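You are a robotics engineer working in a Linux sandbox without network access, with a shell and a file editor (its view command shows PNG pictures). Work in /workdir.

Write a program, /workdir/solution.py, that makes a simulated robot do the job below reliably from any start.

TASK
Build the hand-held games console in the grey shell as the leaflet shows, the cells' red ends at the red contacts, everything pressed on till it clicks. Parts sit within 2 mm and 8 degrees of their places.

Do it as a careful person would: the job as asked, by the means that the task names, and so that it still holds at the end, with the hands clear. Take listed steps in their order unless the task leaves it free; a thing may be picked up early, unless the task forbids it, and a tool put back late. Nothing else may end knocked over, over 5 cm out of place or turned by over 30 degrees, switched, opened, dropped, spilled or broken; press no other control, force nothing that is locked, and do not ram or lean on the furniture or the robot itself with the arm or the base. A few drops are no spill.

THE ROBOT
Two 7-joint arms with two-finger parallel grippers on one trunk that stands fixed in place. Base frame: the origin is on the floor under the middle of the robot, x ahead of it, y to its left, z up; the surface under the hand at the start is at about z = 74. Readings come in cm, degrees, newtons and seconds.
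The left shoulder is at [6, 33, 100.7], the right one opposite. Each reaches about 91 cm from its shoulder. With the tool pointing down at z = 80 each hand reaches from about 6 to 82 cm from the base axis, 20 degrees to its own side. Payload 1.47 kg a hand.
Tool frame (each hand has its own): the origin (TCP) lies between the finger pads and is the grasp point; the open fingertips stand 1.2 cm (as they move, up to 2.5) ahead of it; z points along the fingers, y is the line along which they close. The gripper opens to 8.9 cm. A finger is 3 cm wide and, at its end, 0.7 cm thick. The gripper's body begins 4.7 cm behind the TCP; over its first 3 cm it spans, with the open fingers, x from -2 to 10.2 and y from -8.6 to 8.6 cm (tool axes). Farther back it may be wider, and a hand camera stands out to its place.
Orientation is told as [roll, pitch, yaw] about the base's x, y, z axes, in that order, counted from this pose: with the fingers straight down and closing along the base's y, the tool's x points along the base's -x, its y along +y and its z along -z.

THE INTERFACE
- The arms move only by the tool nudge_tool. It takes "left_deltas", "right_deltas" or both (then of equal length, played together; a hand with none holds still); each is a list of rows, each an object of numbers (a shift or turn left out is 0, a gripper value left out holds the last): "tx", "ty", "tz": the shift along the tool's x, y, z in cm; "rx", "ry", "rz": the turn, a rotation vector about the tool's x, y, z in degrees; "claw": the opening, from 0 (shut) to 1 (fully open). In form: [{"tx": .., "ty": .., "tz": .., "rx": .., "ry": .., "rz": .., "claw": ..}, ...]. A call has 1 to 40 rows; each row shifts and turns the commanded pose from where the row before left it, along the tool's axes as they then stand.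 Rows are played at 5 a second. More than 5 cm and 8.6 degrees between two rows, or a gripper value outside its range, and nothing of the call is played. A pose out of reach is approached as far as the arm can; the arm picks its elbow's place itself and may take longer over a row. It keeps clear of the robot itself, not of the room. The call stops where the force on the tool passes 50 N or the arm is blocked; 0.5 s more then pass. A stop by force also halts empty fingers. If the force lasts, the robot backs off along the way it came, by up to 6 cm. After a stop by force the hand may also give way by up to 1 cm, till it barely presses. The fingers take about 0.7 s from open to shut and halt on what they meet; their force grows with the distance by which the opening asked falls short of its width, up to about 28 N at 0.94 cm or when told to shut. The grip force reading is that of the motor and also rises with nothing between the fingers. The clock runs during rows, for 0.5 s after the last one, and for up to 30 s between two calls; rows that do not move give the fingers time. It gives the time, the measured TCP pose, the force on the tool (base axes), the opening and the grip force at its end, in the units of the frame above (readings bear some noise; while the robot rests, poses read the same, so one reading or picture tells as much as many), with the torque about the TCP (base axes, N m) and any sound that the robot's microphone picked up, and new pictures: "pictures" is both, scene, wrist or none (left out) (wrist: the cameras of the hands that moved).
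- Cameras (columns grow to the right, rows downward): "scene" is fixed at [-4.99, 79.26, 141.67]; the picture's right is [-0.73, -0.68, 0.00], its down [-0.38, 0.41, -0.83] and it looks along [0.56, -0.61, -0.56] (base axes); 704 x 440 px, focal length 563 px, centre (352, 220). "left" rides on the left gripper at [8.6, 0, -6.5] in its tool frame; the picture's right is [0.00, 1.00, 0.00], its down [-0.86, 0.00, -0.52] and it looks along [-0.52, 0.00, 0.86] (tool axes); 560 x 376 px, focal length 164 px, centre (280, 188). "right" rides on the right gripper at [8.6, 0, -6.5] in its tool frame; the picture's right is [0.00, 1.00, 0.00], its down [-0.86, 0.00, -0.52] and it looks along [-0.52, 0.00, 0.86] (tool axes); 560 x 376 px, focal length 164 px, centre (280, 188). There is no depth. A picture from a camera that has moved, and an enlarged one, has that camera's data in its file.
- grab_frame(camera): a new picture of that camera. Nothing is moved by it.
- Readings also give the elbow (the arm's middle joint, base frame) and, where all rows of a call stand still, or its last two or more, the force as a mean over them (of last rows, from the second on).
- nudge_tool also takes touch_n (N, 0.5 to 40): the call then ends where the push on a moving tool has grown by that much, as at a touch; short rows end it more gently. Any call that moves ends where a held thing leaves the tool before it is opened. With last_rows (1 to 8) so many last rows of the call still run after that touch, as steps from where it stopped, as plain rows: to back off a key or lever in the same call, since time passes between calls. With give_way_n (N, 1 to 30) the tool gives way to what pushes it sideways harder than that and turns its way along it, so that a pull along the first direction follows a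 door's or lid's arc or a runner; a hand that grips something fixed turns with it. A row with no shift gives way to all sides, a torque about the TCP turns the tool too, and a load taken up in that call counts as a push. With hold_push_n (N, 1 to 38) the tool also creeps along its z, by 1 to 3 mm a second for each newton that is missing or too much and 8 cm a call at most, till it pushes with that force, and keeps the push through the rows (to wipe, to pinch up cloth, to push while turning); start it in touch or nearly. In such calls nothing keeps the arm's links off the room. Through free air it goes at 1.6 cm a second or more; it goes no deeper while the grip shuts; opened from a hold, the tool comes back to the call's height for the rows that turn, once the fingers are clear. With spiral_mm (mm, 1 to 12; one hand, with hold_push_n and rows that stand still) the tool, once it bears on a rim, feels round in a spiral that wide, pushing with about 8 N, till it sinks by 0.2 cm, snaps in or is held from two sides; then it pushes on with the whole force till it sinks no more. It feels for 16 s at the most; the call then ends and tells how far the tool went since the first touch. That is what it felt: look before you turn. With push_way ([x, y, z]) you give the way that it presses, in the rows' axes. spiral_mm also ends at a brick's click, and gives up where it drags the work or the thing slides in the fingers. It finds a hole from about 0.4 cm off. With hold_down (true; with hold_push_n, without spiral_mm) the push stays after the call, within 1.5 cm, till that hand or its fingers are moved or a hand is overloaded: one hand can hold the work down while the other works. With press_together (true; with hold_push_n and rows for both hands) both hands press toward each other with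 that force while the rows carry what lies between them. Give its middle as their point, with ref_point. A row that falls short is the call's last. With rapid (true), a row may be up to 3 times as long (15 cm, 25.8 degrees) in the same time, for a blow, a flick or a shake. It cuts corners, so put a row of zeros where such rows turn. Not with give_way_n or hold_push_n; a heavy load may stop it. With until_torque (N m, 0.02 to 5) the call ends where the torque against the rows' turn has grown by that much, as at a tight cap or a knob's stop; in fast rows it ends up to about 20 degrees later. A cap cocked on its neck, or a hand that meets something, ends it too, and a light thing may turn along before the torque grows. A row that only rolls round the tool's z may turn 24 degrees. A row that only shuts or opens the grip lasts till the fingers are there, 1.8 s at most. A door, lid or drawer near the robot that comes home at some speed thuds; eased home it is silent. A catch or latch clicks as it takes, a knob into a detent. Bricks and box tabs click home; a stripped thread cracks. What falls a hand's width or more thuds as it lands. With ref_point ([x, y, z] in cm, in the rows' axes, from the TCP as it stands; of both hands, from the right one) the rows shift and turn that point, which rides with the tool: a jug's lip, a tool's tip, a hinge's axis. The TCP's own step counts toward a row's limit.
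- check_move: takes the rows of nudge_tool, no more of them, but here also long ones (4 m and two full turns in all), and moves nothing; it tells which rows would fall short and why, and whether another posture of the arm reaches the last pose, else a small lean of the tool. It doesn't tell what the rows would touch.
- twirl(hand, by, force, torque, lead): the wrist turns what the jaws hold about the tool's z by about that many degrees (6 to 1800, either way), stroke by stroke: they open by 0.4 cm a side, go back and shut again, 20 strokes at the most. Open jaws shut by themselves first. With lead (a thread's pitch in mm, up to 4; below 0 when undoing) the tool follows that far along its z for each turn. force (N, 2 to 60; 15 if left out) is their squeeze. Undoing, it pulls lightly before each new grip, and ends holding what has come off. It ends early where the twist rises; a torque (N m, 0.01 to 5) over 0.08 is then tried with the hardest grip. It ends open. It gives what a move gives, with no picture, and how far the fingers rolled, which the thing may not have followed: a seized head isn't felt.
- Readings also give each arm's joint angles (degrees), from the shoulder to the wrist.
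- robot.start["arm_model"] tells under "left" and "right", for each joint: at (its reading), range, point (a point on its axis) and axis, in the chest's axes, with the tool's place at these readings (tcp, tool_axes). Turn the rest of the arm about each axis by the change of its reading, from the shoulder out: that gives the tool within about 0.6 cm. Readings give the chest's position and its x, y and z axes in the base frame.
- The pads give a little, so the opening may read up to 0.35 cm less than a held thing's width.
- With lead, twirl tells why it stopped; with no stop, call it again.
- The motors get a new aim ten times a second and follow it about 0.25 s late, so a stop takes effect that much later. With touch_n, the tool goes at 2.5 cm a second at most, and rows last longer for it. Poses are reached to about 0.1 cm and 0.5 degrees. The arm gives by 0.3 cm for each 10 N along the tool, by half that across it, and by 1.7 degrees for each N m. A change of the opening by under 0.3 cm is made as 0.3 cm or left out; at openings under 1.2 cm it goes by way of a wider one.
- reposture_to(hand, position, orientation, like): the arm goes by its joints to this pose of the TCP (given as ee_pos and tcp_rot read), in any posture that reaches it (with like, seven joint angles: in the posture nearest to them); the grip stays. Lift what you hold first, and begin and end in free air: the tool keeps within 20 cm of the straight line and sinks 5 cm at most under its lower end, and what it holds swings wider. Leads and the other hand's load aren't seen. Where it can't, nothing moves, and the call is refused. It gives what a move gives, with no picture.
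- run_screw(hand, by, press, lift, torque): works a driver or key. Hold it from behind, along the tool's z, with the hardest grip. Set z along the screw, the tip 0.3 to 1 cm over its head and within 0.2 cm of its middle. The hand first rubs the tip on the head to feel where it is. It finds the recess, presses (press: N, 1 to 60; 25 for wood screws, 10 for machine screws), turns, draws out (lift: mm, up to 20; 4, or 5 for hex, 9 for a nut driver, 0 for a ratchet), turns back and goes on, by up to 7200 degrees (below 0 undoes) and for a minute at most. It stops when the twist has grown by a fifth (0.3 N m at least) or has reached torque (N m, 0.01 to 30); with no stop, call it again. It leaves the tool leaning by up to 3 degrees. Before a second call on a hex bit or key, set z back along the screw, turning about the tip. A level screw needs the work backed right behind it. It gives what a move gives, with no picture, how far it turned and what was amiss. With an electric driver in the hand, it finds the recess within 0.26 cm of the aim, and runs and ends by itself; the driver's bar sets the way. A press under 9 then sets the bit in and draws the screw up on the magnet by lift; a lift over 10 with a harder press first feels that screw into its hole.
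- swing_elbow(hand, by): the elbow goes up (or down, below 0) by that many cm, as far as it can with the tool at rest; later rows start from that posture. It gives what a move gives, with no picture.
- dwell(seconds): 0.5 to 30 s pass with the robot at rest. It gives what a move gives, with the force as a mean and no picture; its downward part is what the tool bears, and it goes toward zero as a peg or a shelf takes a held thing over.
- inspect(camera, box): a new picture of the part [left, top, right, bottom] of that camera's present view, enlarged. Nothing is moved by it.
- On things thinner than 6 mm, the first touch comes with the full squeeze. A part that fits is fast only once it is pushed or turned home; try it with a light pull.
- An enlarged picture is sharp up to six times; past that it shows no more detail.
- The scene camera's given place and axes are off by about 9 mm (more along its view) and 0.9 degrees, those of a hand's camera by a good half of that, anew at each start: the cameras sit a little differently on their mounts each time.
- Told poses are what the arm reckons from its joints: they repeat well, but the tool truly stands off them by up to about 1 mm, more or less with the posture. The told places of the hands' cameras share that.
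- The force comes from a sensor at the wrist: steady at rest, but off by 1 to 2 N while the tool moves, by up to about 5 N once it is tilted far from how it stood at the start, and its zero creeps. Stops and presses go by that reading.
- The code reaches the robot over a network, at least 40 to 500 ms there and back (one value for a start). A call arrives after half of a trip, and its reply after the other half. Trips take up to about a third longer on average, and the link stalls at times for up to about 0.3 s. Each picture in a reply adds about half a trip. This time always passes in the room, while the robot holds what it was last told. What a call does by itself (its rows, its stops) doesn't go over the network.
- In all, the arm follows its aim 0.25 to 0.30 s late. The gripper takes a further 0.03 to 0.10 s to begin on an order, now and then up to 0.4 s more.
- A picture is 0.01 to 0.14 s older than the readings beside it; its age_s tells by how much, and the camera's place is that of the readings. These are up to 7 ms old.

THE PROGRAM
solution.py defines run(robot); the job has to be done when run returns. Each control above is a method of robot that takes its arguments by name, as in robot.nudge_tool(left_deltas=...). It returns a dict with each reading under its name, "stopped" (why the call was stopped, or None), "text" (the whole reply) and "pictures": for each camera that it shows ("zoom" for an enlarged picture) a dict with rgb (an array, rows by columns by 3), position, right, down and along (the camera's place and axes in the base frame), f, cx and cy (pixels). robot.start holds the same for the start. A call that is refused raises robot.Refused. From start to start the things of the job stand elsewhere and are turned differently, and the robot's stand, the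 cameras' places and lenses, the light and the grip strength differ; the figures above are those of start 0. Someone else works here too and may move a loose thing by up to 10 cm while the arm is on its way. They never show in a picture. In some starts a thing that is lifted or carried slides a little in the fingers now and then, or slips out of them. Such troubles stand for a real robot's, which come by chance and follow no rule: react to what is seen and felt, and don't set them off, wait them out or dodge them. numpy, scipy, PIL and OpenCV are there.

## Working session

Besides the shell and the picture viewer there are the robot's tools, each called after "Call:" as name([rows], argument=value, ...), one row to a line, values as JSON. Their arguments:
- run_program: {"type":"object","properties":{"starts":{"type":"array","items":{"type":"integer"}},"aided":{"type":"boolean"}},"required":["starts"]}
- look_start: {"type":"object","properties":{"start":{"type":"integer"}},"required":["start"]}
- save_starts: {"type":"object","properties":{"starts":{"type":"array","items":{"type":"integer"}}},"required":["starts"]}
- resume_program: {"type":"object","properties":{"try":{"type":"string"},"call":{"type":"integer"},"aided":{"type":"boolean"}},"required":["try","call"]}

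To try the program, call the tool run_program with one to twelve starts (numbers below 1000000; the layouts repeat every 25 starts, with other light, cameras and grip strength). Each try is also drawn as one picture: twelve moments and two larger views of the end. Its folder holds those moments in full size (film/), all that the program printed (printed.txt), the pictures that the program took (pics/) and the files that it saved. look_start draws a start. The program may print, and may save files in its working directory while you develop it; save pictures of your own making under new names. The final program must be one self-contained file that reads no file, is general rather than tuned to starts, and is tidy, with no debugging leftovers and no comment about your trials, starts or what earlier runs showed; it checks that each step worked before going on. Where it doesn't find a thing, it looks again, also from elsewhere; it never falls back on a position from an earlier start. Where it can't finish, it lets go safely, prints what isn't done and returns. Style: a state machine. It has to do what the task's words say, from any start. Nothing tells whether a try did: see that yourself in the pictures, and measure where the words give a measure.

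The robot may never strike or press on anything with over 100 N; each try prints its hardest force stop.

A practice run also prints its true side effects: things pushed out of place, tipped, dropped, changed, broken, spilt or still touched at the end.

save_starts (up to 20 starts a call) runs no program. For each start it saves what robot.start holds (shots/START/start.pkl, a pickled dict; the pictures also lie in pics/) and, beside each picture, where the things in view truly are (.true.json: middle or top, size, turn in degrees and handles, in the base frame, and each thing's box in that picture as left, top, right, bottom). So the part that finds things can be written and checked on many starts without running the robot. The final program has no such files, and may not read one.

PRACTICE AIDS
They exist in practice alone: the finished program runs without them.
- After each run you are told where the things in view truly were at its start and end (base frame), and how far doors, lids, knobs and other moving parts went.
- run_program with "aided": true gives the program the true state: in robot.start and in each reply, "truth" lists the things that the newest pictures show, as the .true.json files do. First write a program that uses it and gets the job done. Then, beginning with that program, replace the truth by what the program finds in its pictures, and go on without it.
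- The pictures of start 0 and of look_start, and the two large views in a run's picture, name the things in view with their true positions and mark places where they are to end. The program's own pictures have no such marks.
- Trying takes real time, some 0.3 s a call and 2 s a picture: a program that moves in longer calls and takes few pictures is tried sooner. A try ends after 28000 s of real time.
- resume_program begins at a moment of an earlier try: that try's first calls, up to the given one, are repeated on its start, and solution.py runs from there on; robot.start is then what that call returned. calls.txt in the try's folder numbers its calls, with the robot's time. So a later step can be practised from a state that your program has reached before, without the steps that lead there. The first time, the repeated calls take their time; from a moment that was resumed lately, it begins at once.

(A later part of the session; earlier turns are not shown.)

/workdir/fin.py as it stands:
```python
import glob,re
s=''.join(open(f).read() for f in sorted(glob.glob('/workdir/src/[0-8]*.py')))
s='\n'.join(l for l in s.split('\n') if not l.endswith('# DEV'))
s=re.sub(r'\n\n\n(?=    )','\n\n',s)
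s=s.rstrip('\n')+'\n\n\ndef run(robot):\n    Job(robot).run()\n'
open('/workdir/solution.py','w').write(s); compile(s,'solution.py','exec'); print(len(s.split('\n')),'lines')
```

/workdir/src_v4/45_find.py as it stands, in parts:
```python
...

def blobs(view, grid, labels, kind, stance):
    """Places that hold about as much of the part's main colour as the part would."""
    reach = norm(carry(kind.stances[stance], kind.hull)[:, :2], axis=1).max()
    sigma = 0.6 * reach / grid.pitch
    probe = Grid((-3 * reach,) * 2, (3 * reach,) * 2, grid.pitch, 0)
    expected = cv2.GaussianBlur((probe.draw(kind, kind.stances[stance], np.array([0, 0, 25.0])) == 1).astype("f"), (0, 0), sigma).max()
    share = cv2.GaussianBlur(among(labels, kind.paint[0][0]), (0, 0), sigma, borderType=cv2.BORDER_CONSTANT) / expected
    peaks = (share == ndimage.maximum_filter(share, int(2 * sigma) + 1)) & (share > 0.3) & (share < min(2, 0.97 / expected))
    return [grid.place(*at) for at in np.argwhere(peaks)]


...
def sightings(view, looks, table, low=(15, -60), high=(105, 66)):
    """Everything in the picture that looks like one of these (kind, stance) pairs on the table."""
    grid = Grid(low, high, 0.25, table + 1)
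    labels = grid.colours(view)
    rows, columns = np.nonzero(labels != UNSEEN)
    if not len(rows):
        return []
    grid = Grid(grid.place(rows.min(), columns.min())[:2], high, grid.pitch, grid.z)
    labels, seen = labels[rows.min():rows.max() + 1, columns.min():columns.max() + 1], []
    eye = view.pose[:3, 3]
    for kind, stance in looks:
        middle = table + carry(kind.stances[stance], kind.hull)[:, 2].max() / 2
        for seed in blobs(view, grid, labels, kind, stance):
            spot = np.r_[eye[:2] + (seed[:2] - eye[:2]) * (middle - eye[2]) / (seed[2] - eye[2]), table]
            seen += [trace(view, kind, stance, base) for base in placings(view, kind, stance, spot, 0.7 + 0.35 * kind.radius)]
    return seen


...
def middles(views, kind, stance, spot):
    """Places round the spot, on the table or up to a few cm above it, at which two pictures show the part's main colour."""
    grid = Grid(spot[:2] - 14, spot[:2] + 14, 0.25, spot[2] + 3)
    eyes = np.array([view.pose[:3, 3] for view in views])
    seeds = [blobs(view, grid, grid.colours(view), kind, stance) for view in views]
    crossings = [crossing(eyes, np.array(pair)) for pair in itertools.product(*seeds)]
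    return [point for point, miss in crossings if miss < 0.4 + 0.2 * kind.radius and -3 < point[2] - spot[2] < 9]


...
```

```bash
cd /workdir && sed -i 's/def blobs(view, grid/def blobs(grid/; s/in blobs(view, grid/in blobs(grid/; s/\[blobs(view, grid, grid.colours/[blobs(grid, grid.colours/' src/45_find.py && grep -n "blobs(" src/*.py && python fin.py && python -m pyflakes solution.py; cp solution.py fallback_v4.py; sed -n 600,1000p solution.py
```

```text
src/45_find.py:86:def blobs(grid, labels, kind, stance):
src/45_find.py:154:        for seed in blobs(grid, labels, kind, stance):
src/45_find.py:175:    seeds = [blobs(grid, grid.colours(view), kind, stance) for view in views]
1773 lines
    point = np.linalg.solve(across.sum(0), np.einsum("kij,kj->i", across, eyes))
    return point, norm(np.einsum("kij,kj->ki", across, point - eyes), axis=1).max()


def middles(views, kind, stance, spot):
    """Places round the spot, on the table or up to a few cm above it, at which two pictures show the part's main colour."""
    grid = Grid(spot[:2] - 14, spot[:2] + 14, 0.25, spot[2] + 3)
    eyes = np.array([view.pose[:3, 3] for view in views])
    seeds = [blobs(grid, grid.colours(view), kind, stance) for view in views]
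    crossings = [crossing(eyes, np.array(pair)) for pair in itertools.product(*seeds)]
    return [point for point, miss in crossings if miss < 0.4 + 0.2 * kind.radius and -3 < point[2] - spot[2] < 9]


def perchings(views, kind, stance, middle):
    """The likeliest bases, at any slant, for the part with its middle about here, from its colours in two pictures."""
    rest, eyes = kind.stances[stance], np.array([view.pose[:3, 3] for view in views])
    below = shift(z=-carry(rest, kind.hull)[:, 2].max() / 2)
    turns = [slant @ spin("z", turn) @ below for slant in SLANTS for turn in range(0, kind.period(stance) or 1, 15)]
    matches = zip(*[match(view, kind, [frame(middle) @ turn @ rest for turn in turns], 0.7 + 0.35 * kind.radius) for view in views])
    guesses = []
    for turn, found in zip(turns, matches):
        point, miss = crossing(eyes, np.array([middle + move[:3, 3] for _, move in found]))
        guesses.append((np.mean([score for score, _ in found]) - miss / 10, frame(point) @ turn))
    bases = [base for _, base in sorted(guesses, key=lambda guess: -guess[0])]
    return bases[:10] + [base for base in bases[10:] if base[2, 2] > 0.99][:2]


def trace_aloft(views, kind, pose):
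    """Fits the part's edges in two pictures, free in all ways, and rates the outcome by edges and colours."""
    for spans in ((0.4, 0.4, 0.5, 8, 8, 8), (0.15, 0.15, 0.2, 3, 3, 3)):
        found = fit(views, kind.body, pose, frame(carry(pose, kind.hull).mean(0)), spans, (1, 1, 1, 15, 15, 15))
        pose = found.pose
    score = np.mean([match(view, kind, [pose], 0.15)[0][0] for view in views]) * found.score
    return Sighting(score, kind, *kind.standing(pose), found.score)


# ---------------------------------------------------------------- arms

DOWN = spin("y", 180)
MOUNT = frame((8.6, 0, -6.5), Rot.from_matrix([[0, -0.856, -0.517], [1, 0, 0], [0, -0.517, 0.856]]).as_matrix())
SIDEWAYS = spin("x", 90)
FULL_GAP, WRIST = 8.89, 26.9


def tip_reach(gap):
    """How far the fingertips stand ahead of the TCP at this opening."""
    return math.sqrt(5.5 ** 2 - (gap / 2 - 0.9) ** 2) - 3.05


def finger_pair(gap, layers, **options):
    """Both fingers in SIDEWAYS axes, from layers of (half width, set-back, length, corner, inner, outer, edges)."""
    prisms = []
    for half, back, length, corner, inner, outer, edges in layers:
        plan = 0, tip_reach(gap) - back - length / 2, half, length / 2, corner
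        prisms += [Prism(*plan, gap / 2 + inner, gap / 2 + outer, edges),
                   Prism(*plan, -gap / 2 - outer, -gap / 2 - inner, edges.translate(str.maketrans("tb", "bt")))]
    return Body(prisms, **options)


def finger_outline(gap):
    return finger_pair(gap, [(1.465, 0.11, 6, 0.35, 0.01, 0.21, "bs"), (1.594, 0, 6, 0.4, 0.21, 0.704, "tbs"),
                             (0.807, 0.78, 6, 0.65, 0.704, 1.393, "ts")],
                       step=0.15, keep=lambda rows: rows[:, 1] > tip_reach(gap) - 3.6)


def gripper_blind(gap):
    return finger_pair(gap, [(1.7, 0, 6, 0.4, -0.06, 0.85, ""), (1, 0.7, 6, 0.5, 0, 1.55, ""), (2, 4.1, 6, 0, -0.3, 2.8, ""),
                             (2, 5.2, 6, 0, -2.5, 4.8, ""), (2.5, tip_reach(gap) + 4.2, 9, 0, -gap / 2, 9, "")])


class Chain:
    """Kinematics of one arm, kept with its elbow up and its third joint at the given swivel."""

    def __init__(self, model, chest, swivel):
        self.swivel = swivel
        self.zero = np.radians(model["at"])
        self.points = np.array(model["point"]) + chest
        self.axes = np.array(model["axis"]) / norm(model["axis"], axis=1)[:, None]
        self.cross = [np.cross(np.eye(3), a) for a in self.axes]
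        self.home = frame(np.array(model["tcp"]) + chest, Rot.from_matrix(np.array(model["tool_axes"]).T).as_matrix())
        self.shoulder, self.sense = self.points[0], np.sign(self.axes[0, 2])

    def forward(self, joints):
        R, t, points, axes = np.eye(3), np.zeros(3), [], []
        for p, a, K, d in zip(self.points, self.axes, self.cross, np.radians(joints) - self.zero):
            points.append(R @ p + t)
            axes.append(R @ a)
            S = np.eye(3) + math.sin(d) * K + (1 - math.cos(d)) * K @ K
            R, t = R @ S, t + R @ (p - S @ p)
        return frame(t, R) @ self.home, np.array(points), np.array(axes)

    def bearing(self, point):
        return heading(point - self.shoulder)

    def split(self, pose):
        """A tool's lean (rotation vector) and its roll, 0 to 360 degrees from the camera facing the shoulder."""
        z = pose[:3, 2]
        axis = np.array([z[1], -z[0], 0])
        lean = axis / (norm(axis) + 1e-9) * math.acos(np.clip(-z[2], -1, 1))
        x = Rot.from_rotvec(-lean).apply(pose[:3, 0])
        return lean, (heading(-x) - self.bearing(pose[:3, 3])) % 360

    def join(self, point, lean, roll):
        return frame(point, Rot.from_rotvec(lean).as_matrix()) @ spin("z", roll + self.bearing(point)) @ DOWN

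    def within_reach(self, pose):
        """The pose, drawn toward the shoulder as far as the arm's length asks."""
        out = pose[:3, 3] - WRIST * pose[:3, 2] - self.shoulder
        excess = norm(out[:2]) - math.sqrt(71.5 ** 2 - out[2] ** 2)
        return shift(*-max(excess, 0) * out[:2] / norm(out[:2])) @ pose

    def solve(self, pose):
        roll = self.split(pose)[1]
        joints = np.array([self.sense * self.bearing(pose[:3, 3]), 25, self.swivel, 100, 0, 55, self.sense * (180 - roll)])
        free = [0, 1, 3, 4, 5, 6]
        for _ in range(20):
            T, points, axes = self.forward(joints)
            error = np.r_[pose[:3, 3] - T[:3, 3], 20 * Rot.from_matrix(pose[:3, :3] @ T[:3, :3].T).as_rotvec()]
            if np.abs(error).max() < 0.05:
                return joints
            J = np.c_[np.cross(axes, T[:3, 3] - points), 20 * axes].T[:, free]
            step = np.degrees(np.linalg.solve(J.T @ J + 0.5 * np.eye(6), J.T @ error))
            joints[free] += step * min(1, 25 / np.abs(step).max())
        return None


class Mishap(Exception):
    """A move didn't end as it should."""


class Dropped(Mishap):
    """The held part has left the fingers."""


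# What a hand holds: the part, its base in the tool's axes, and the opening of the fingers on it.
Load = namedtuple("Load", "thing base width")


class Hand:
    """One arm with its gripper and camera."""

    def __init__(self, robot, side):
        self.robot, self.side = robot, side
        self.chain = Chain(robot.start["arm_model"][side], np.array(robot.start["chest position"]), -12 if side == "right" else 0)
        self.read(robot.start)
        self.told_offset = robot.start["pictures"][side]["position"] - (self.pose @ MOUNT)[:3, 3]
        self.correction, self.calibrated, self.table = np.eye(4), False, None
        self.load, self.clicked = None, False

    def read(self, reply):
        turn = Rot.from_euler("xyz", reply[self.side + "_tcp_rot"], degrees=True).as_matrix()
        self.pose = frame(reply[self.side + "_ee_pos"], turn) @ DOWN
        self.gap, self.joints = reply[self.side + "_finger_gap"], np.array(reply[self.side + "_joint angles"])
        self.force = np.array(reply[self.side + "_wrist_force"])

    def take(self, reply, feeling):
        """Reads the reply to a move; tells whether a touch, or a pressed part coming free of the fingertips, cut it short."""
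        self.read(reply)
        stopped = reply["stopped"] or ""
        self.clicked |= any(sound in reply.get("heard", "") for sound in ("snap", "click"))
        if self.load and ("left the tool" in stopped or self.gap < self.load.width - 0.6):
            raise Dropped(self.load.thing.name)
        if stopped and not feeling and "left the tool" not in stopped:
            raise Mishap(stopped)
        return bool(stopped)

    def play(self, rows, **feel):
        try:
            return any(self.take(self.robot.nudge_tool(**{self.side + "_deltas": rows[k:k + 40]}, **feel), bool(feel))
                       for k in range(0, len(rows), 40))
        except self.robot.Refused as refusal:
            raise Mishap(str(refusal)) from refusal

    def line(self, start, goal, stride, turn=7.0):
        """Poses along a straight way, rolling the way round that the wrist allows."""
        (lean0, roll0), (lean1, roll1) = self.chain.split(start), self.chain.split(goal)
        if angle_between(start, goal) < 12:
            roll1 = roll0 + wrap(roll1 - roll0)
        p0, p1 = start[:3, 3], goal[:3, 3]
        swing = abs(roll1 - roll0 + self.chain.bearing(p1) - self.chain.bearing(p0))
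        least = math.ceil(max(norm(p1 - p0) / stride, (swing + math.degrees(norm(lean1 - lean0))) / turn, 0.01))
        for n in (least, 2 * least, 4 * least):
            poses = [self.chain.join(p0 + t * (p1 - p0), lean0 + t * (lean1 - lean0), roll0 + t * (roll1 - roll0))
                     for t in np.arange(1, n + 1) / n]
            if max(map(angle_between, [start, *poses], poses)) < 1.2 * turn:
                break
        return poses

    def move(self, goal, stride=1.5, gap=None, **feel):
        """Goes straight to the pose; tells whether a touch ended the move."""
        poses, rows = [self.pose, *self.line(self.pose, goal, stride)], []
        for before, after in zip(poses, poses[1:]):
            step = inv(before) @ after
            values = np.r_[step[:3, 3], Rot.from_matrix(step[:3, :3]).as_rotvec(degrees=True)]
            rows.append(dict(zip(("tx", "ty", "tz", "rx", "ry", "rz"), map(float, values))))
        if gap is not None:
            rows[0]["claw"] = min(1.0, gap / FULL_GAP)
        stopped = self.play(rows, **feel)
        return self.move(goal, stride, gap) if stopped and not feel else stopped

    def swing(self, goal, clear, splits=3):
        """Goes to the pose by the joints, which keeps the elbow up, in as many legs as it takes to stay clear."""
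        joints = self.chain.solve(goal)
        if joints is None:
            return self.move(goal, 3.0)
        way = (self.chain.forward(self.joints + t * (joints - self.joints))[0] for t in np.linspace(0, 1, 18)[1:-1])
        if splits and not all(map(clear, way)):
            line = self.line(self.pose, goal, 0.5)
            self.swing(line[len(line) // 2], clear, splits - 1)
            return self.swing(goal, clear, splits - 1)
        turn = Rot.from_matrix((goal @ DOWN)[:3, :3]).as_euler("xyz", degrees=True)
        try:
            reply = self.robot.reposture_to(hand=self.side, position=goal[:3, 3].tolist(), orientation=turn.tolist(), like=joints.tolist())
        except self.robot.Refused:
            return self.move(goal, 3.0)
        return self.take(reply, False)

    def near(self, pose, distance, angle):
        return norm(pose[:3, 3] - self.pose[:3, 3]) < distance and angle_between(pose, self.pose) < angle

    def grip(self, gap):
        self.play([{"claw": min(1.0, gap / FULL_GAP)}])

    def push(self, force, **feel):
        self.play([{}] * 5, hold_push_n=force, **feel)

    def carried(self):
        """Where the held part is."""
        return self.pose @ self.load.base @ self.load.thing.rest

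    def snap(self, box):
        picture = self.robot.inspect(camera=self.side, box=[float(v) for v in box])["pictures"]["zoom"]
        view = View(dict(picture, position=picture["position"] - self.told_offset), self.correction)
        self.pose = view.told @ inv(MOUNT)
        view.blinds, view.table = [(gripper_blind(self.gap), self.pose @ SIDEWAYS)], self.table
        return view

    def look(self, points, margin=0.0):
        """A picture enlarged to hold these points."""
        v = carry(inv(self.pose @ MOUNT @ self.correction), points)
        depth = np.maximum(v[:, 2:], 1)
        uv, pad = 164 * v[:, :2] / depth + (280, 188), 164 * margin / depth
        low, high = (uv - pad).min(0).clip(0, (560, 376)), (uv + pad).max(0).clip(0, (560, 376))
        half = np.array([280, 188]) * max(((high - low) / (560, 376)).max(), 1 / 6)
        middle = ((low + high) / 2).clip(half, (560, 376) - half)
        return self.snap([*middle - half, *middle + half])

    def calibrate(self, views):
        """Finds how the camera sits on its mount from pictures of the open fingers against several backgrounds."""
        for view in views:
            view.blinds, view.pose = [], MOUNT
        body, slack = finger_outline(self.gap), np.array([2, 2, 2, 0.35, 0.35, 0.35]) / len(views) ** 0.5
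        found = max((fit(views, body, shift(*MOUNT[:3, :3] @ (0, down, along)) @ SIDEWAYS, MOUNT, (1.4, 0.6, 0.8, 0, 0, 0), slack)
                     for down in (-0.9, 0, 0.9) for along in (-1.2, 0, 1.2)), key=lambda f: f.score)
        self.correction, self.calibrated = inv(MOUNT) @ SIDEWAYS @ inv(found.pose) @ MOUNT, found.score > 0.56


# ---------------------------------------------------------------- what stands where

def solids(p):
    """A prism itself or, if it is hollow, its floor and four walls."""
    if not p.wall:
        return [p]
    half = p.wall / 2
    return [p._replace(z1=0.3), *(p._replace(x=p.x + side * (p.hx - half), hx=half, r=half) for side in (1, -1)),
            *(p._replace(y=p.y + side * (p.hy - half), hy=half, r=half) for side in (1, -1))]


class Thing:
    """One part. It rests in a stance on a base (its place and turn); once it is built in, fixed is that base in the shell's axes.

    A lost part has to be looked for; its base, if any, is where it was last known to be.
    """

    def __init__(self, name):
        self.name, self.kind = name, KINDS[name]
        self.mounting = "lying" if name == "cell" else "upright"
        self.stances = ["upright", "lying"] if name in ("yellow", "red") else [self.mounting]
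        self.stance, self.base, self.fixed, self.lost = self.mounting, None, None, True

    @property
    def rest(self):
        return self.kind.stances[self.stance]

    def blocks(self, base=None):
        """Upright blocks that hold it: middle, x axis, half sizes, corner radius and top."""
        base, prisms = self.base if base is None else base, self.kind.body.prisms
        if self.stance != "upright" or base[2, 2] < 0.999:
            level = frame(base[:3, 3]) @ spin("z", heading(base[:3, 0]))
            points, base = carry(inv(level) @ base @ self.rest, self.kind.hull), level
            low, high = points.min(0), points.max(0)
            prisms = [Prism(*(low + high)[:2] / 2, *(high - low)[:2] / 2, 0, 0, high[2])]
        p = np.array([solid[:7] for prism in prisms for solid in solids(prism)])
        tops = carry(base, p[:, [0, 1, 6]])
        return np.c_[tops[:, :2], np.tile(base[:2, 0] / norm(base[:2, 0]), (len(p), 1)), p[:, 2:5], tops[:, 2]]

    def footprint(self):
        """Points all over its underside, in the axes of its base."""
        high = carry(self.rest, self.kind.hull).max(0)
        x, y = np.meshgrid(*[np.linspace(-h, h, int(2 * h) + 2) for h in high[:2]])
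        return np.c_[x.ravel(), y.ravel(), np.zeros(x.size)]


def distances(points, blocks):
    """How far each point is from the nearest of the blocks."""
    if not len(blocks):
        return np.full(len(points), 99.0)
    dx, dy = points[:, :1] - blocks[:, 0], points[:, 1:2] - blocks[:, 1]
    u = np.abs(dx * blocks[:, 2] + dy * blocks[:, 3]) - blocks[:, 4] + blocks[:, 6]
    v = np.abs(dy * blocks[:, 2] - dx * blocks[:, 3]) - blocks[:, 5] + blocks[:, 6]
    beside = np.hypot(u.clip(0), v.clip(0)) + np.maximum(u, v).clip(None, 0) - blocks[:, 6]
    return np.maximum(beside, 2 * (points[:, 2:] - blocks[:, 7])).min(1)


class Bench:
    """The table, its parts, and a relief of all else that stands on or round it."""

    def __init__(self, level):
        self.level = level
        self.things = [Thing(name) for name in ["shell"] + [step.kind for step in STEPS] + ["rest"]]
        self.shell = self.things[0]
        self.grid = Grid((15, -62), (110, 80), 0.25, level)
        self.relief, self.inland = np.zeros(self.grid.shape), np.zeros(self.grid.shape)
        self.refuted = []       # places where a close picture didn't show the part that was expected

    def named(self, name):
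        return next(thing for thing in self.things if thing.name == name)

    def loose(self):
        return [thing for thing in self.things if thing.fixed is None and thing is not self.shell]

    def built(self):
        return [thing for thing in self.things if thing.fixed is not None or thing is self.shell]

    def place_shell(self, base):
        self.shell.base = base
        for thing in self.things:
            if thing.fixed is not None:
                thing.base = base @ thing.fixed

    def looks(self, thing):
        """The kind as which a thing shows; for the shell, that takes in all that is built into it."""
        if thing is not self.shell:
            return thing.kind
        prisms, colours = list(thing.kind.body.prisms), ["dark"]
        for part in self.built()[1:]:
            colours += [colour for names, _ in part.kind.paint for colour in names if colour != "table"]
            if part.stance == "upright":
                x, y, z = part.fixed[:3, 3]
                prisms += [p._replace(x=p.x + x, y=p.y + y, z0=p.z0 + z, z1=p.z1 + z) for p in part.kind.body.prisms]
        return Kind(prisms, {" ".join(colours): prisms})

    def bed(self, base):
        """How far above the table a cell lies at this place."""
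        rest = self.named("rest")
        return rest.kind.height if rest.base is not None and distances(base[None, :3, 3] - (0, 0, 1), rest.blocks())[0] < 0 else 0.0

    def perched(self, thing):
        """Whether a loose part lies aslant or on top of something."""
        return thing.base[2, 3] > self.level + 0.5 or thing.base[2, 2] < 0.999

    def blocks(self, *skip):
        """The blocks of all things but these; without the shell, what is built into it is left out too."""
        skip = [*skip, *(self.built() if self.shell in skip else [])]
        return np.vstack([np.zeros((0, 8))] + [t.blocks() for t in self.things if t.base is not None and t not in skip])

    def fence(self, held):
        """Blocks round what stands high and isn't held: the shell with all that is built into it, and perched parts."""
        if self.shell.base is None or held is self.shell:
            return np.zeros((0, 8))
        base, top = self.shell.base, max(thing.blocks()[:, 7].max() for thing in self.built())
        return np.vstack([np.r_[base[:2, 3], base[:2, 0], self.shell.kind.hull.max(0)[:2], 1, top],
                          *(thing.blocks() for thing in self.loose() if thing is not held and not thing.lost and self.perched(thing))])

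    def holds(self, thing, base):
        """Whether the table, as far as it has been charted, reaches under a part at this place, or under all of the shell."""
        if thing is self.shell:
            return not self.inland.any() or self.inland[self.grid.cell(carry(base, thing.footprint()))].min() > 0
        row, column = self.grid.cell(base[:3, 3])
        return not self.inland[row].any() or self.inland[row, :column + 1].any()

    def trust(self, sighting):
        """A sighting's score, lessened for each time that its place has been refuted."""
        return sighting.score * 0.9 ** sum(norm(sighting.base[:3, 3] - place) < 1.5 for place in self.refuted)

    def find(self, views, things):
        """Gives each of the things its best sighting on the table where no other thing stands, large ones first."""
        kinds = {thing: self.looks(thing) for thing in things}
        looks = dict.fromkeys((kinds[thing], stance) for thing in things for stance in thing.stances)
        seen = sorted((s for view in views for s in sightings(view, looks, self.level) if self.trust(s) > 0.62), key=self.trust, reverse=True)
        waiting = sorted(things, key=lambda t: (t.name == "rest", -t.kind.radius))
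        while waiting:
            thing = waiting.pop(0)
            blocks = self.blocks(thing, *waiting, *[t for t in self.things if t.lost or {t.name, thing.name} == {"cell", "rest"}])
            sighting = next((s for s in seen if s.kind is kinds[thing] and self.holds(thing, s.base)
                             and distances(s.base[None, :3, 3], blocks)[0] > 0.3), None)
            thing.lost = sighting is None
            if sighting:
                thing.stance, thing.base = sighting.stance, sighting.base
            if sighting and thing is self.shell:
                self.place_shell(sighting.base)
python3.13: No module named pyflakes
```

```bash
cd /workdir && sed -n 1000,1390p solution.py
```

```text
                self.place_shell(sighting.base)

    def crowded(self, thing):
        """Whether a part lies so close to others that it may rest on them."""
        return distances(carry(thing.base, thing.footprint()), self.blocks(thing)).min() < 0.3

    def find_perched(self, views, thing, place, seat):
        """Looks for a fallen part on its seat, at that height on this place, and at any slant and height round the place."""
        kind, level, mounted = thing.kind, self.levelled(place), thing.kind.stances[thing.mounting]
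        twins = [carry(t.base @ t.rest, kind.hull).mean(0) for t in self.things if t.kind is kind and not t.lost and t is not thing]
        blocks = np.vstack([t.blocks() for t in self.built()])
        seated = [raised(base, 0.1) @ mounted for base in (seat, frame(seat[:3, 3], level[:3, :3]))]
        others = [raised(level, seat[2, 3] - self.level + height) @ mounted for height in (0.1, 0.7)]
        others += [base @ kind.stances[stance] for stance in thing.stances for middle in middles(views, kind, stance, level[:3, 3])
                   for base in perchings(views, kind, stance, middle)]
        rated = [(odds, trace_aloft(views, kind, pose)) for odds, poses in ((1.2, seated), (1, others)) for pose in poses]
        for _, s in sorted(rated, key=lambda pair: -pair[0] * self.trust(pair[1])):
            points = carry(s.base @ kind.stances[s.stance], kind.hull)
            solid = points[:, 2].min() > self.level - 0.5 and distances(points, blocks).min() > -0.7
            if s.edge > 0.55 and self.trust(s) > 0.3 and solid and all(norm(points.mean(0) - twin) > 1.2 for twin in twins):
                flat = s.base[2, 3] < self.level + 0.4 and s.base[2, 2] > 0.996
                thing.stance, thing.base, thing.lost = s.stance, self.levelled(s.base) if flat else s.base, False
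                return

    def levelled(self, base):
        return shift(*base[:2, 3], self.level) @ spin("z", heading(base[:3, 0]))

    def chart(self, views):
        """Whatever is neither table nor part counts as rising from its near edge, as the leaflet does."""
        table = np.any([ndimage.binary_opening(self.grid.colours(view) == TABLE, iterations=3) for view in views], 0)
        for thing in self.things:
            if thing.base is not None:
                table |= grown(self.grid.draw(thing.kind, thing.base @ thing.rest, thing.base[:3, 3] + (0, 0, 99)), 2)
        free = ~ndimage.binary_opening(~table, iterations=3)
        self.inland = ndimage.distance_transform_edt(np.pad(free, 1))[1:-1, 1:-1] * self.grid.pitch
        x = self.grid.place(*np.indices(self.grid.shape))[..., 0]
        solid = ~free & ((free.cumsum(1) > 20) | ~free.any(1, keepdims=True))
        start = np.where(solid, x, 999).min(1)
        start = ndimage.grey_erosion(start, structure=-0.3 * self.grid.pitch * np.abs(np.arange(-24, 25)))
        self.relief = ndimage.maximum_filter(np.where(solid, np.clip(1.8 * (x - start[:, None]), 3, 28), 0), 7)

    def clears(self, points):
        """Whether the points are above the table and all that is not a part."""
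        return (points[:, 2] > self.level + self.relief[self.grid.cell(points)]).all()


# ---------------------------------------------------------------- choosing grips and places

# hold is the tool's pose in the axes of the part's base; goal is where that base is to go. Without a grip, the part is dragged.
Plan = namedtuple("Plan", "cost hand grip hold gap goal")


def fingertips(gap):
    a = np.radians([0, 30, 60, 90])
    x, back = np.r_[0, 0.4, 0.8, 1.2 + 0.4 * np.sin(a), 1.6], np.r_[0, 0, 0, 0.4 - 0.4 * np.cos(a), 1.5]
    side = [(u, gap / 2 + v, tip_reach(gap) - w) for u, w in zip(x, back) for v in (0, 0.36, 0.72)]
    side += [(u, gap / 2 + 1.4, tip_reach(gap) - w) for u, w in ((0, 0.85), (0.4, 0.9), (0.8, 1.3), (0.8, 2.8))]
    return np.vstack([np.array(side) * (u, v, 1) for u, v in CORNERS])


def gripper_points(gap):
    """Points on the outside of the fingers, their links, the camera and the gripper's body."""
    tip = tip_reach(gap)
    links = [(2 * u, v * (gap / 2 + out), tip - back) for u, v in CORNERS for out, back in ((1.5, 3.5), (2.4, 4.6), (4.2, 7))]
    camera = [(x, y, z) for x, z in ((4, -4.7), (7, -4.7), (10.3, -4.7), (10.3, -9)) for y in (-4, 0, 4)]
    body = [(r * math.cos(a), r * math.sin(a), z) for r, z in ((4.5, -7.7), (5.5, -13), (5.5, -19)) for a in np.arange(8) * math.pi / 4]
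    return np.vstack([fingertips(gap), links, camera, body])


def holding(grip, turn, pitch=0, roll=0, along=0):
    """The tool's pose for this grip, in the axes of the part's base. Leaning fingers grip with their low corners."""
    pose = spin("y", pitch) @ spin("x", roll) @ DOWN @ shift(z=-tip_reach(grip.width))
    tips = carry(pose, np.vstack([fingertips(grip.width), fingertips(grip.width + 1)]))
    corner = np.average(tips[:, 0], weights=np.exp(-2 * tips[:, 2]))
    height = (grip.floor if pitch or roll else grip.tip) - tips[:, 2].min()
    return shift(grip.x, grip.y, height) @ spin("z", turn) @ shift(along - corner) @ pose


def shifting_grips(thing):
    return SHIFTING_GRIPS.get((thing.name, thing.stance), [GRIPS[thing.name]])


def cheapest(plans):
    return min((plan for plan in plans if plan and plan.cost < math.inf), key=lambda plan: plan.cost, default=None)


class Planner:
    """Weighs hands, grips and places. Tool poses that have failed in the present step count against a plan."""

    def __init__(self, bench, hands):
        self.bench, self.hands, self.failed = bench, hands, []

    def strain(self, hand, pose, bend=42):
        """How awkward a pose is for the arm; infinite where it is out of reach, out of the arm's lane or near a wall.

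        Elbow and wrist have to stay bent: the lower bend is, the straighter they may be.
        """
        y = pose[1, 3] if hand.side == "left" else 10 - pose[1, 3]
        if y < -10 or pose[0, 3] < 20 or norm(pose[:3, 3] - WRIST * pose[:3, 2] - hand.chain.shoulder) > 73:
            return math.inf
        joints = hand.chain.solve(pose)
        if joints is None or joints[3] < bend or abs(joints[4]) > 80 or joints[5] < bend - 30 or abs(joints[6]) > 160:
            return math.inf
        points = hand.chain.forward(joints)[1]
        if points[3, 1] < -35 or points[4, 1] < -38 or not self.bench.clears(points[4] + 7 * np.vstack([np.eye(3), -np.eye(3)])):
            return math.inf
        return (max(0, abs(joints[6]) - 130) / 30 + max(0, 65 - joints[3]) / 25 + max(0, 25 - joints[5]) / 15
                + max(0, abs(joints[4]) - 40) / 40 + max(0, 10 - y) / 40)

    def cost(self, hand, pose, gap, blocks, room=0.25, bend=42):
        """What speaks against bringing the tool straight down to this pose."""
        points = carry(pose, gripper_points(gap))
        free = distances(points, blocks).min()
        if free < room or not self.bench.clears(points):
            return math.inf
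        failures = sum(other is hand and norm(at[:3, 3] - pose[:3, 3]) < 2 and angle_between(at, pose) < 12 for other, at in self.failed)
        return self.strain(hand, pose, bend) + self.strain(hand, shift(z=5) @ pose, bend - 8) / 4 + 0.3 / (free + 0.1) + 3 * failures

    def pick(self, thing, base, hand, grip, hold, bend=42):
        """The cheapest way of taking the part with this hold, among openings of the fingers."""
        blocks = self.bench.blocks(thing, *[t for t in self.bench.things if t.name == "rest" and thing.name == "cell"])
        for extra, gap in ((0, grip.width + 1.5), (1, grip.width + 0.8)):
            cost = self.cost(hand, base @ hold, gap, blocks, bend=bend)
            if cost < math.inf:
                return Plan(cost + extra, hand, grip, hold, gap, None)
        return Plan(math.inf, hand, grip, hold, None, None)

    def seatings(self, thing, seat):
        """For each hand and turn of the grip, the cheapest of the part's like turns on its seat."""
        grip, costs, table = GRIPS[thing.name], {}, {}
        blocks = np.vstack([self.bench.blocks(thing, self.bench.shell), *(part.blocks() for part in self.bench.built()[1:])])
        for hand, turn in itertools.product(self.hands, grip.turns):
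            options = []
            for like in range(0, 360, 360 if thing.name == "cell" else thing.kind.turn or 15):
                key = hand, (turn + like) % 360
                if key not in costs:
                    costs[key] = self.cost(hand, seat @ holding(grip, key[1]), grip.width + 0.6, blocks, 0.0, 50)
                options.append((costs[key], like))
            cost, like = min(options)
            if cost < math.inf:
                table[hand, turn] = cost, seat @ spin("z", like)
        return table

    def direct(self, thing, base, seatings):
        """The best plan that takes the part from this base straight to its seat, if there is one."""
        grip, plans = GRIPS[thing.name], []
        for (hand, turn), (cost, goal) in seatings.items():
            plan = self.pick(thing, base, hand, grip, holding(grip, turn))
            swing = abs(hand.chain.split(base @ plan.hold)[1] - hand.chain.split(goal @ plan.hold)[1])
            plans.append(plan._replace(cost=plan.cost + cost + swing / 400, goal=goal))
        return cheapest(plans)

    def picks(self, thing):
        """Ways of taking the part only to set it down again, the more upright ones first."""
        leans = sorted(itertools.product((0, 10, -10, 20, -20, 28, -28, 35, -35, 41, 47), (0, 6, -6)), key=lambda l: abs(l[0]) + 3 * abs(l[1]))
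        plans, limit, own = [], math.inf, thing.blocks(np.eye(4))
        grips = list(enumerate(shifting_grips(thing)))
        if self.bench.perched(thing) and thing.stance == "lying":
            grips += [(6, grip._replace(tip=grip.tip + 0.7, floor=grip.floor + 0.6)) for _, grip in grips]
        for pitch, roll in leans:
            effort = (abs(pitch) + 3 * abs(roll)) / 15
            if effort > limit:
                break
            for rank, grip in grips:
                slide = grip.slide if pitch else max(grip.slide, 0.9)
                for hand, turn, along in itertools.product(self.hands, grip.turns if abs(roll) <= grip.roll else (), {0, slide, -slide}):
                    plan = self.pick(thing, thing.base, hand, grip, holding(grip, turn, pitch, roll, along), 34 if pitch > 30 else 42)
                    if plan.cost < math.inf and distances(carry(plan.hold, fingertips(plan.gap)), own).min() > 0.08:
                        plans.append(plan._replace(cost=plan.cost + effort + 0.5 * bool(along) + 0.5 * rank))
                        limit = min(limit, plans[-1].cost)
        return sorted(plans, key=lambda p: p.cost)

    def spots(self, thing, near):
        """Free places on the table for the part, the handiest first."""
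        x, y = np.meshgrid(np.arange(28, 70, 2.0), np.arange(-26, 50, 2.0))
        points = np.c_[x.ravel(), y.ravel(), np.full(x.size, self.bench.level)]
        room = np.minimum(distances(points, self.bench.blocks(thing)), self.bench.inland[self.bench.grid.cell(points)] - 3) - thing.kind.radius
        cost = norm(points[:, :2] - near, axis=1) / 8 + np.maximum(0, 4 - room) + np.maximum(0, 40 - points[:, 0]) / 4
        return [frame(points[k]) for k in np.argsort(cost) if room[k] > 1]

    def landings(self, thing, plan, near):
        """The plan with goals on free places, the handiest first."""
        blocks = self.bench.blocks(thing)
        for spot in self.spots(thing, near)[:12]:
            goals = [spot @ spin("z", turn) for turn in range(0, 360, 30)]
            costs = [self.cost(plan.hand, goal @ plan.hold, plan.gap, blocks, 0.8) for goal in goals]
            yield from (plan._replace(goal=goals[k]) for k in np.argsort(costs)[:5] if costs[k] < math.inf)

    def staging(self, thing, seatings):
        """A plan that brings the part to a place from which it can go on, if there is one."""
        for pick in self.picks(thing)[:6]:
            shared = not any(hand is pick.hand for hand, _ in seatings)
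            for plan in self.landings(thing, pick, (52, 5 if shared else 28 if pick.hand.side == "left" else -16)):
                if self.direct(thing, plan.goal, seatings) if thing.stance == thing.mounting else self.tipping(thing, plan.goal):
                    return plan
        return None

    def tipping(self, thing, base):
        """A plan that tips a round part from its head onto its side, or from its side onto its foot, if there is one."""
        grip, blocks = shifting_grips(thing)[0], self.bench.blocks(thing)
        hold, tipped = holding(grip, 180, -14, along=-1.07), spin("y", -74)
        lowest = min(carry(tipped @ hold, fingertips(grip.width))[:, 2].min(), carry(tipped @ thing.rest, thing.kind.hull)[:, 2].min())
        for plan in sorted((self.pick(thing, base, hand, grip, hold) for hand in self.hands), key=lambda p: p.cost):
            if plan.cost == math.inf:
                break
            for spot in self.spots(thing, (48, 20 if plan.hand.side == "left" else -12))[:25]:
                goals = [spot @ spin("z", turn) @ shift(z=0.02 - lowest) @ tipped for turn in range(0, 360, 20)]
                costs = [self.cost(plan.hand, goal @ hold, plan.gap, blocks, 1.0) for goal in goals]
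                if min(costs) < 2:
                    return plan._replace(goal=goals[np.argmin(costs)])
        return None

    def dragging(self, thing):
        """A plan that puts the shut fingertips on a far part and draws it nearer across the table, if there is one."""
        bench, centre, own, plans = self.bench, thing.base[:3, 3], thing.blocks(), []
        spots = [thing.footprint().max(0) * (u, v, 0) for u, v in itertools.product((0, 0.6, -0.6), repeat=2)]
        hands = [hand for hand in self.hands if norm((centre - hand.chain.shoulder)[:2]) > 66 and not bench.perched(thing)]
        for hand, aside, length in itertools.product(hands, (0, 20, -20, 40, -40), (12, 6)):
            way = spin("z", hand.chain.bearing(centre) + aside)
            pull = shift(*-length * way[:3, 0])
            swept = np.vstack([carry(thing.base, thing.footprint()) + t * pull[:3, 3] for t in np.linspace(0.2, 1, 10)])
            room = min(distances(swept, bench.blocks(thing)).min(), bench.inland[bench.grid.cell(swept)].min())
            for spot, pitch in itertools.product(spots if room > 0.5 else (), (20, 35, 42, 48)):
                start, end = (frame(carry(thing.base, spot)) @ way @ holding(Grip((), 0, 0, 0, 0, 0), 180, p) for p in (pitch, min(pitch, 30)))
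                height = next(h for h in np.arange(0, 4, 0.1) if distances(carry(raised(start, h), fingertips(0)), own).min() > 0)
                start, end = raised(start, height), raised(pull @ end, height)
                cost = self.cost(hand, start, 0, bench.blocks(thing), 0.3, 34) + self.strain(hand, end) + 1 / room
                cost += 3 + abs(aside) / 30 + 9 / length + pitch / 40 + 3 * norm(spot) / thing.kind.radius + height + 9 * (height < 0.1)
                plans.append(Plan(cost, hand, None, inv(thing.base) @ start, 0, end @ inv(start) @ thing.base))
        return cheapest(plans)

    def shell_plan(self):
        """A plan that sets the shell down where both hands can work on all of it."""
        bench, shell = self.bench, self.bench.shell
        cells = bench.grid.place(*np.indices(bench.grid.shape))[::2, ::2]
        room = np.array([distances(row, bench.blocks(shell)) for row in cells]).repeat(2, 0).repeat(2, 1)
        room = np.minimum(room[:bench.grid.shape[0], :bench.grid.shape[1]], bench.inland)
        x, y = np.meshgrid(np.arange(28, 66, 1.0), np.arange(-6, 17, 1.0))
        spots, options = np.c_[x.ravel(), y.ravel(), np.full(x.size, bench.level)], []
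        for turn in range(0, 360, 10):
            points = spots[:, None] + carry(spin("z", turn), shell.footprint())
            free = room[bench.grid.cell(points)].min(1)
            cost = 5 / free.clip(0.01, 4) + np.maximum((42 - spots[:, 0]) / 4, (spots[:, 0] - 46) / 15).clip(0) + np.abs(spots[:, 1] - 4) / 12
            for hand, end in itertools.product(self.hands, (-9, 0, 9)):
                seat = spots + carry(spin("z", turn), [end, 0, 0])
                away = seat - hand.chain.shoulder
                roll = (turn - np.degrees(np.arctan2(away[:, 1], away[:, 0]))) % 90
                cost += 0.2 * (np.minimum(roll, 90 - roll) < 22) + 2 * (norm(away[:, :2], axis=1) > 68) + (np.abs(seat[:, 1] - 5) > 13)
            options += [(cost[k], frame(spots[k]) @ spin("z", turn)) for k in np.argsort(cost)[:8] if free[k] > 1]
        picks, blocks = self.picks(shell)[:4], bench.blocks(shell)
        plans = [plan._replace(goal=goal, cost=cost + plan.cost / 2 + self.cost(plan.hand, goal @ plan.hold, plan.gap, blocks) / 2
                               + angle_between(goal, shell.base) / 600)
                 for cost, goal in sorted(options, key=lambda o: o[0])[:30] for plan in picks]
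        return cheapest(plans)

    def lookout(self, hands, spot, side):
        """One of these hands and a pose from which its camera sees all round the spot, a little from one side."""
        for hand, (back, lean), aside in itertools.product(hands, ((7, 10), (12, 20), (18, 32)), (0, 40, -40)):
            axes = shift(*spot[:2], self.bench.level) @ spin("z", hand.chain.bearing(spot) + aside)
            pose = axes @ shift(-back, side, 15) @ spin("y", -lean) @ spin("z", 180) @ DOWN
            if self.cost(hand, pose, FULL_GAP, self.bench.blocks()) < math.inf:
                return hand, pose
        return None, None


# ---------------------------------------------------------------- the job

TABLE_LEVEL, HOVER, PATIENCE = 74.0, 4.0, 70
PRESSES = (14, 24, 34)
SAG = 0.05              # a held part hangs a little low, so it shows this much too near the camera
PROBES = [np.eye(4)] + [shift(0.15 * math.cos(a), 0.15 * math.sin(a)) for a in np.radians([0, 120, 240, 60, 300, 180])]
PARKS = {"left": (42, 48), "right": (44, -32)}
LANES = {"left": (8, 38), "right": (-20,)}
STATIONS = ((42, 0), (53, 10), (66, 26))


def station(x, y, lean=0):
    return shift(x, y, TABLE_LEVEL + 23 - lean / 10) @ spin("y", -lean) @ spin("z", 180) @ DOWN


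class Job:
    """The state machine. Each state is a method that returns the next state."""

    def __init__(self, robot):
        self.hands = [Hand(robot, "right"), Hand(robot, "left")]
        self.bench = Bench(TABLE_LEVEL)
        self.planner = Planner(self.bench, self.hands)
        self.steps, self.shell_set = list(STEPS), False
        self.thing, self.plan, self.hand = None, None, self.hands[0]
        self.like = None        # which of its like turns the part takes on its seat; None while it is only being moved
        self.effort = self.surveys = self.misses = self.regrips = self.presses = self.revisions = 0
        self.made_room = False

    def run(self):
        state = self.survey
        while state:
            self.effort += 1
            try:
                state = state() if self.effort < PATIENCE else self.give_up()
            except Dropped:
                state = self.release if self.hand.clicked else self.note_fall
            except Mishap:
                state = self.release if self.hand.clicked else self.recover

    def progress(self):
        self.effort = self.surveys = self.regrips = self.presses = 0
        self.made_room = False
        self.planner.failed.clear()
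        self.bench.refuted.clear()

    # ------------------------------------------------------------ moving

    def go(self, hand, goal, gap=None):
        """Takes the hand up, across and down to a pose, low if it holds a part, and round the leaflet if need be."""
        bench, load = self.bench, hand.load
        points, blocks, floor = gripper_points(max(hand.gap, gap or 0)), bench.fence(load and load.thing), 6.0
        if load:
            points, floor = np.vstack([points, carry(load.base @ load.thing.rest, load.thing.kind.hull)]), 3.0

        def lifted(pose, height):
            return hand.chain.within_reach(raised(pose, max(0, TABLE_LEVEL + height - carry(pose, points)[:, 2].min())))

        def clear(pose, room=0.3):
            at = carry(pose, points)
            return at[:, 2].min() > TABLE_LEVEL + floor and distances(at, blocks).min() > room and bench.clears(at)

        def routes():
            for inward, height in itertools.product(((), (0,), (1,), (0, 1)), floor + np.array([0.9, 2.5, 4, 7])):
                ends = [lifted(hand.pose, height), lifted(goal, height)]
                nearer = [hand.chain.join(np.r_[min(T[0, 3], 55), T[1:3, 3]], np.zeros(3), hand.chain.split(T)[1]) for T in ends]
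                yield [ends[0], *(lifted(nearer[k], height) for k in inward), ends[1]]

        if not hand.near(goal, 2.5, 12):
            route = next((stops for stops in routes() if all(clear(pose, 1.2) for a, b in zip(stops, stops[1:]) for pose in hand.line(a, b, 2, 20))),
                         [lifted(hand.pose, 14), lifted(goal, 14)])
            if not hand.near(route[0], 0.3, 1):
                hand.move(route[0], 1.2)
            for stop in route[1:]:
                hand.swing(stop, clear)
        if not hand.near(goal, 0.3, 1.5):
            hand.move(goal, 1.0, gap)
        elif gap is not None and abs(gap - hand.gap) > 0.2:
            hand.grip(gap)

    def park(self, hand):
        if norm(hand.pose[:3, 3] - station(*PARKS[hand.side])[:3, 3]) > 2:
            self.go(hand, station(*PARKS[hand.side]))

    def use(self, hand):
        """Makes this the working hand and takes the other out of its way."""
        self.park(next(other for other in self.hands if other is not hand))
        self.hand = hand
        return hand

    def let_go(self, gap, rise=3.0):
        self.hand.load = None
        self.hand.grip(gap)
        self.hand.move(self.hand.chain.within_reach(raised(self.hand.pose, rise)), 0.75)

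    # ------------------------------------------------------------ seeing

    def relocate(self):
        """Finds the part to be taken again in a close picture; tells whether it is there.

        The more often close pictures have overturned how it was thought to lie, the more that thought counts.
        """
        thing, kind = self.thing, self.bench.looks(self.thing)
        view = self.hand.look(carry(thing.base @ thing.rest, kind.hull), 1.6)
        if self.bench.perched(thing):
            found = fit([view], kind.body, thing.base @ thing.rest, thing.base, (0.3, 0.3, 0, 0, 0, 3), (0.5, 0.5, 0.1, 2, 2, 4))
            thing.base = found.pose @ inv(thing.rest)
            return found.score > 0.48
        starts = [(thing.stance, thing.base), (thing.stance, thing.base @ spin("z", 180))][:1 + (kind.period(thing.stance) == 360)]
        starts += [(stance, base) for stance in thing.stances for base in placings(view, kind, stance, thing.base[:3, 3], 1.5)]
        if thing.name == "pad":     # its turn shows in the edges of its cross alone
            starts += [(stance, base @ spin("z", turn)) for stance, base in starts if stance == "upright" for turn in range(10, 90, 10)]
        if thing.name == "cell":
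            starts = [(stance, raised(base, TABLE_LEVEL + self.bench.bed(base) - base[2, 3])) for stance, base in starts]
        options = [trace(view, kind, *start) for start in starts]
        found = max(options, key=lambda s: s.score * s.edge ** 0.5 * (1 + 0.1 * self.revisions * (s is options[0])))
        if found.score < 0.55 or found.edge < 0.42:
            return False
        turn, period = heading((inv(thing.base) @ found.base)[:3, 0]), kind.period(found.stance)
        thing.stance, thing.base = found.stance, found.base @ spin("z", -period * round(turn / period) if period else -turn)
        return True

    def measure_hold(self, view):
        """Measures where the part sits between the fingers; tells how far it has slid, 1 being the most that is harmless."""
        hand, thing = self.hand, self.thing
        pivot = hand.pose @ shift(z=tip_reach(hand.gap) - 0.6)
        turns, play = (range(-40, 50, 10), 4) if thing.name == "pad" else ([0], 1.5 * bool(thing.kind.period(thing.stance)))
```

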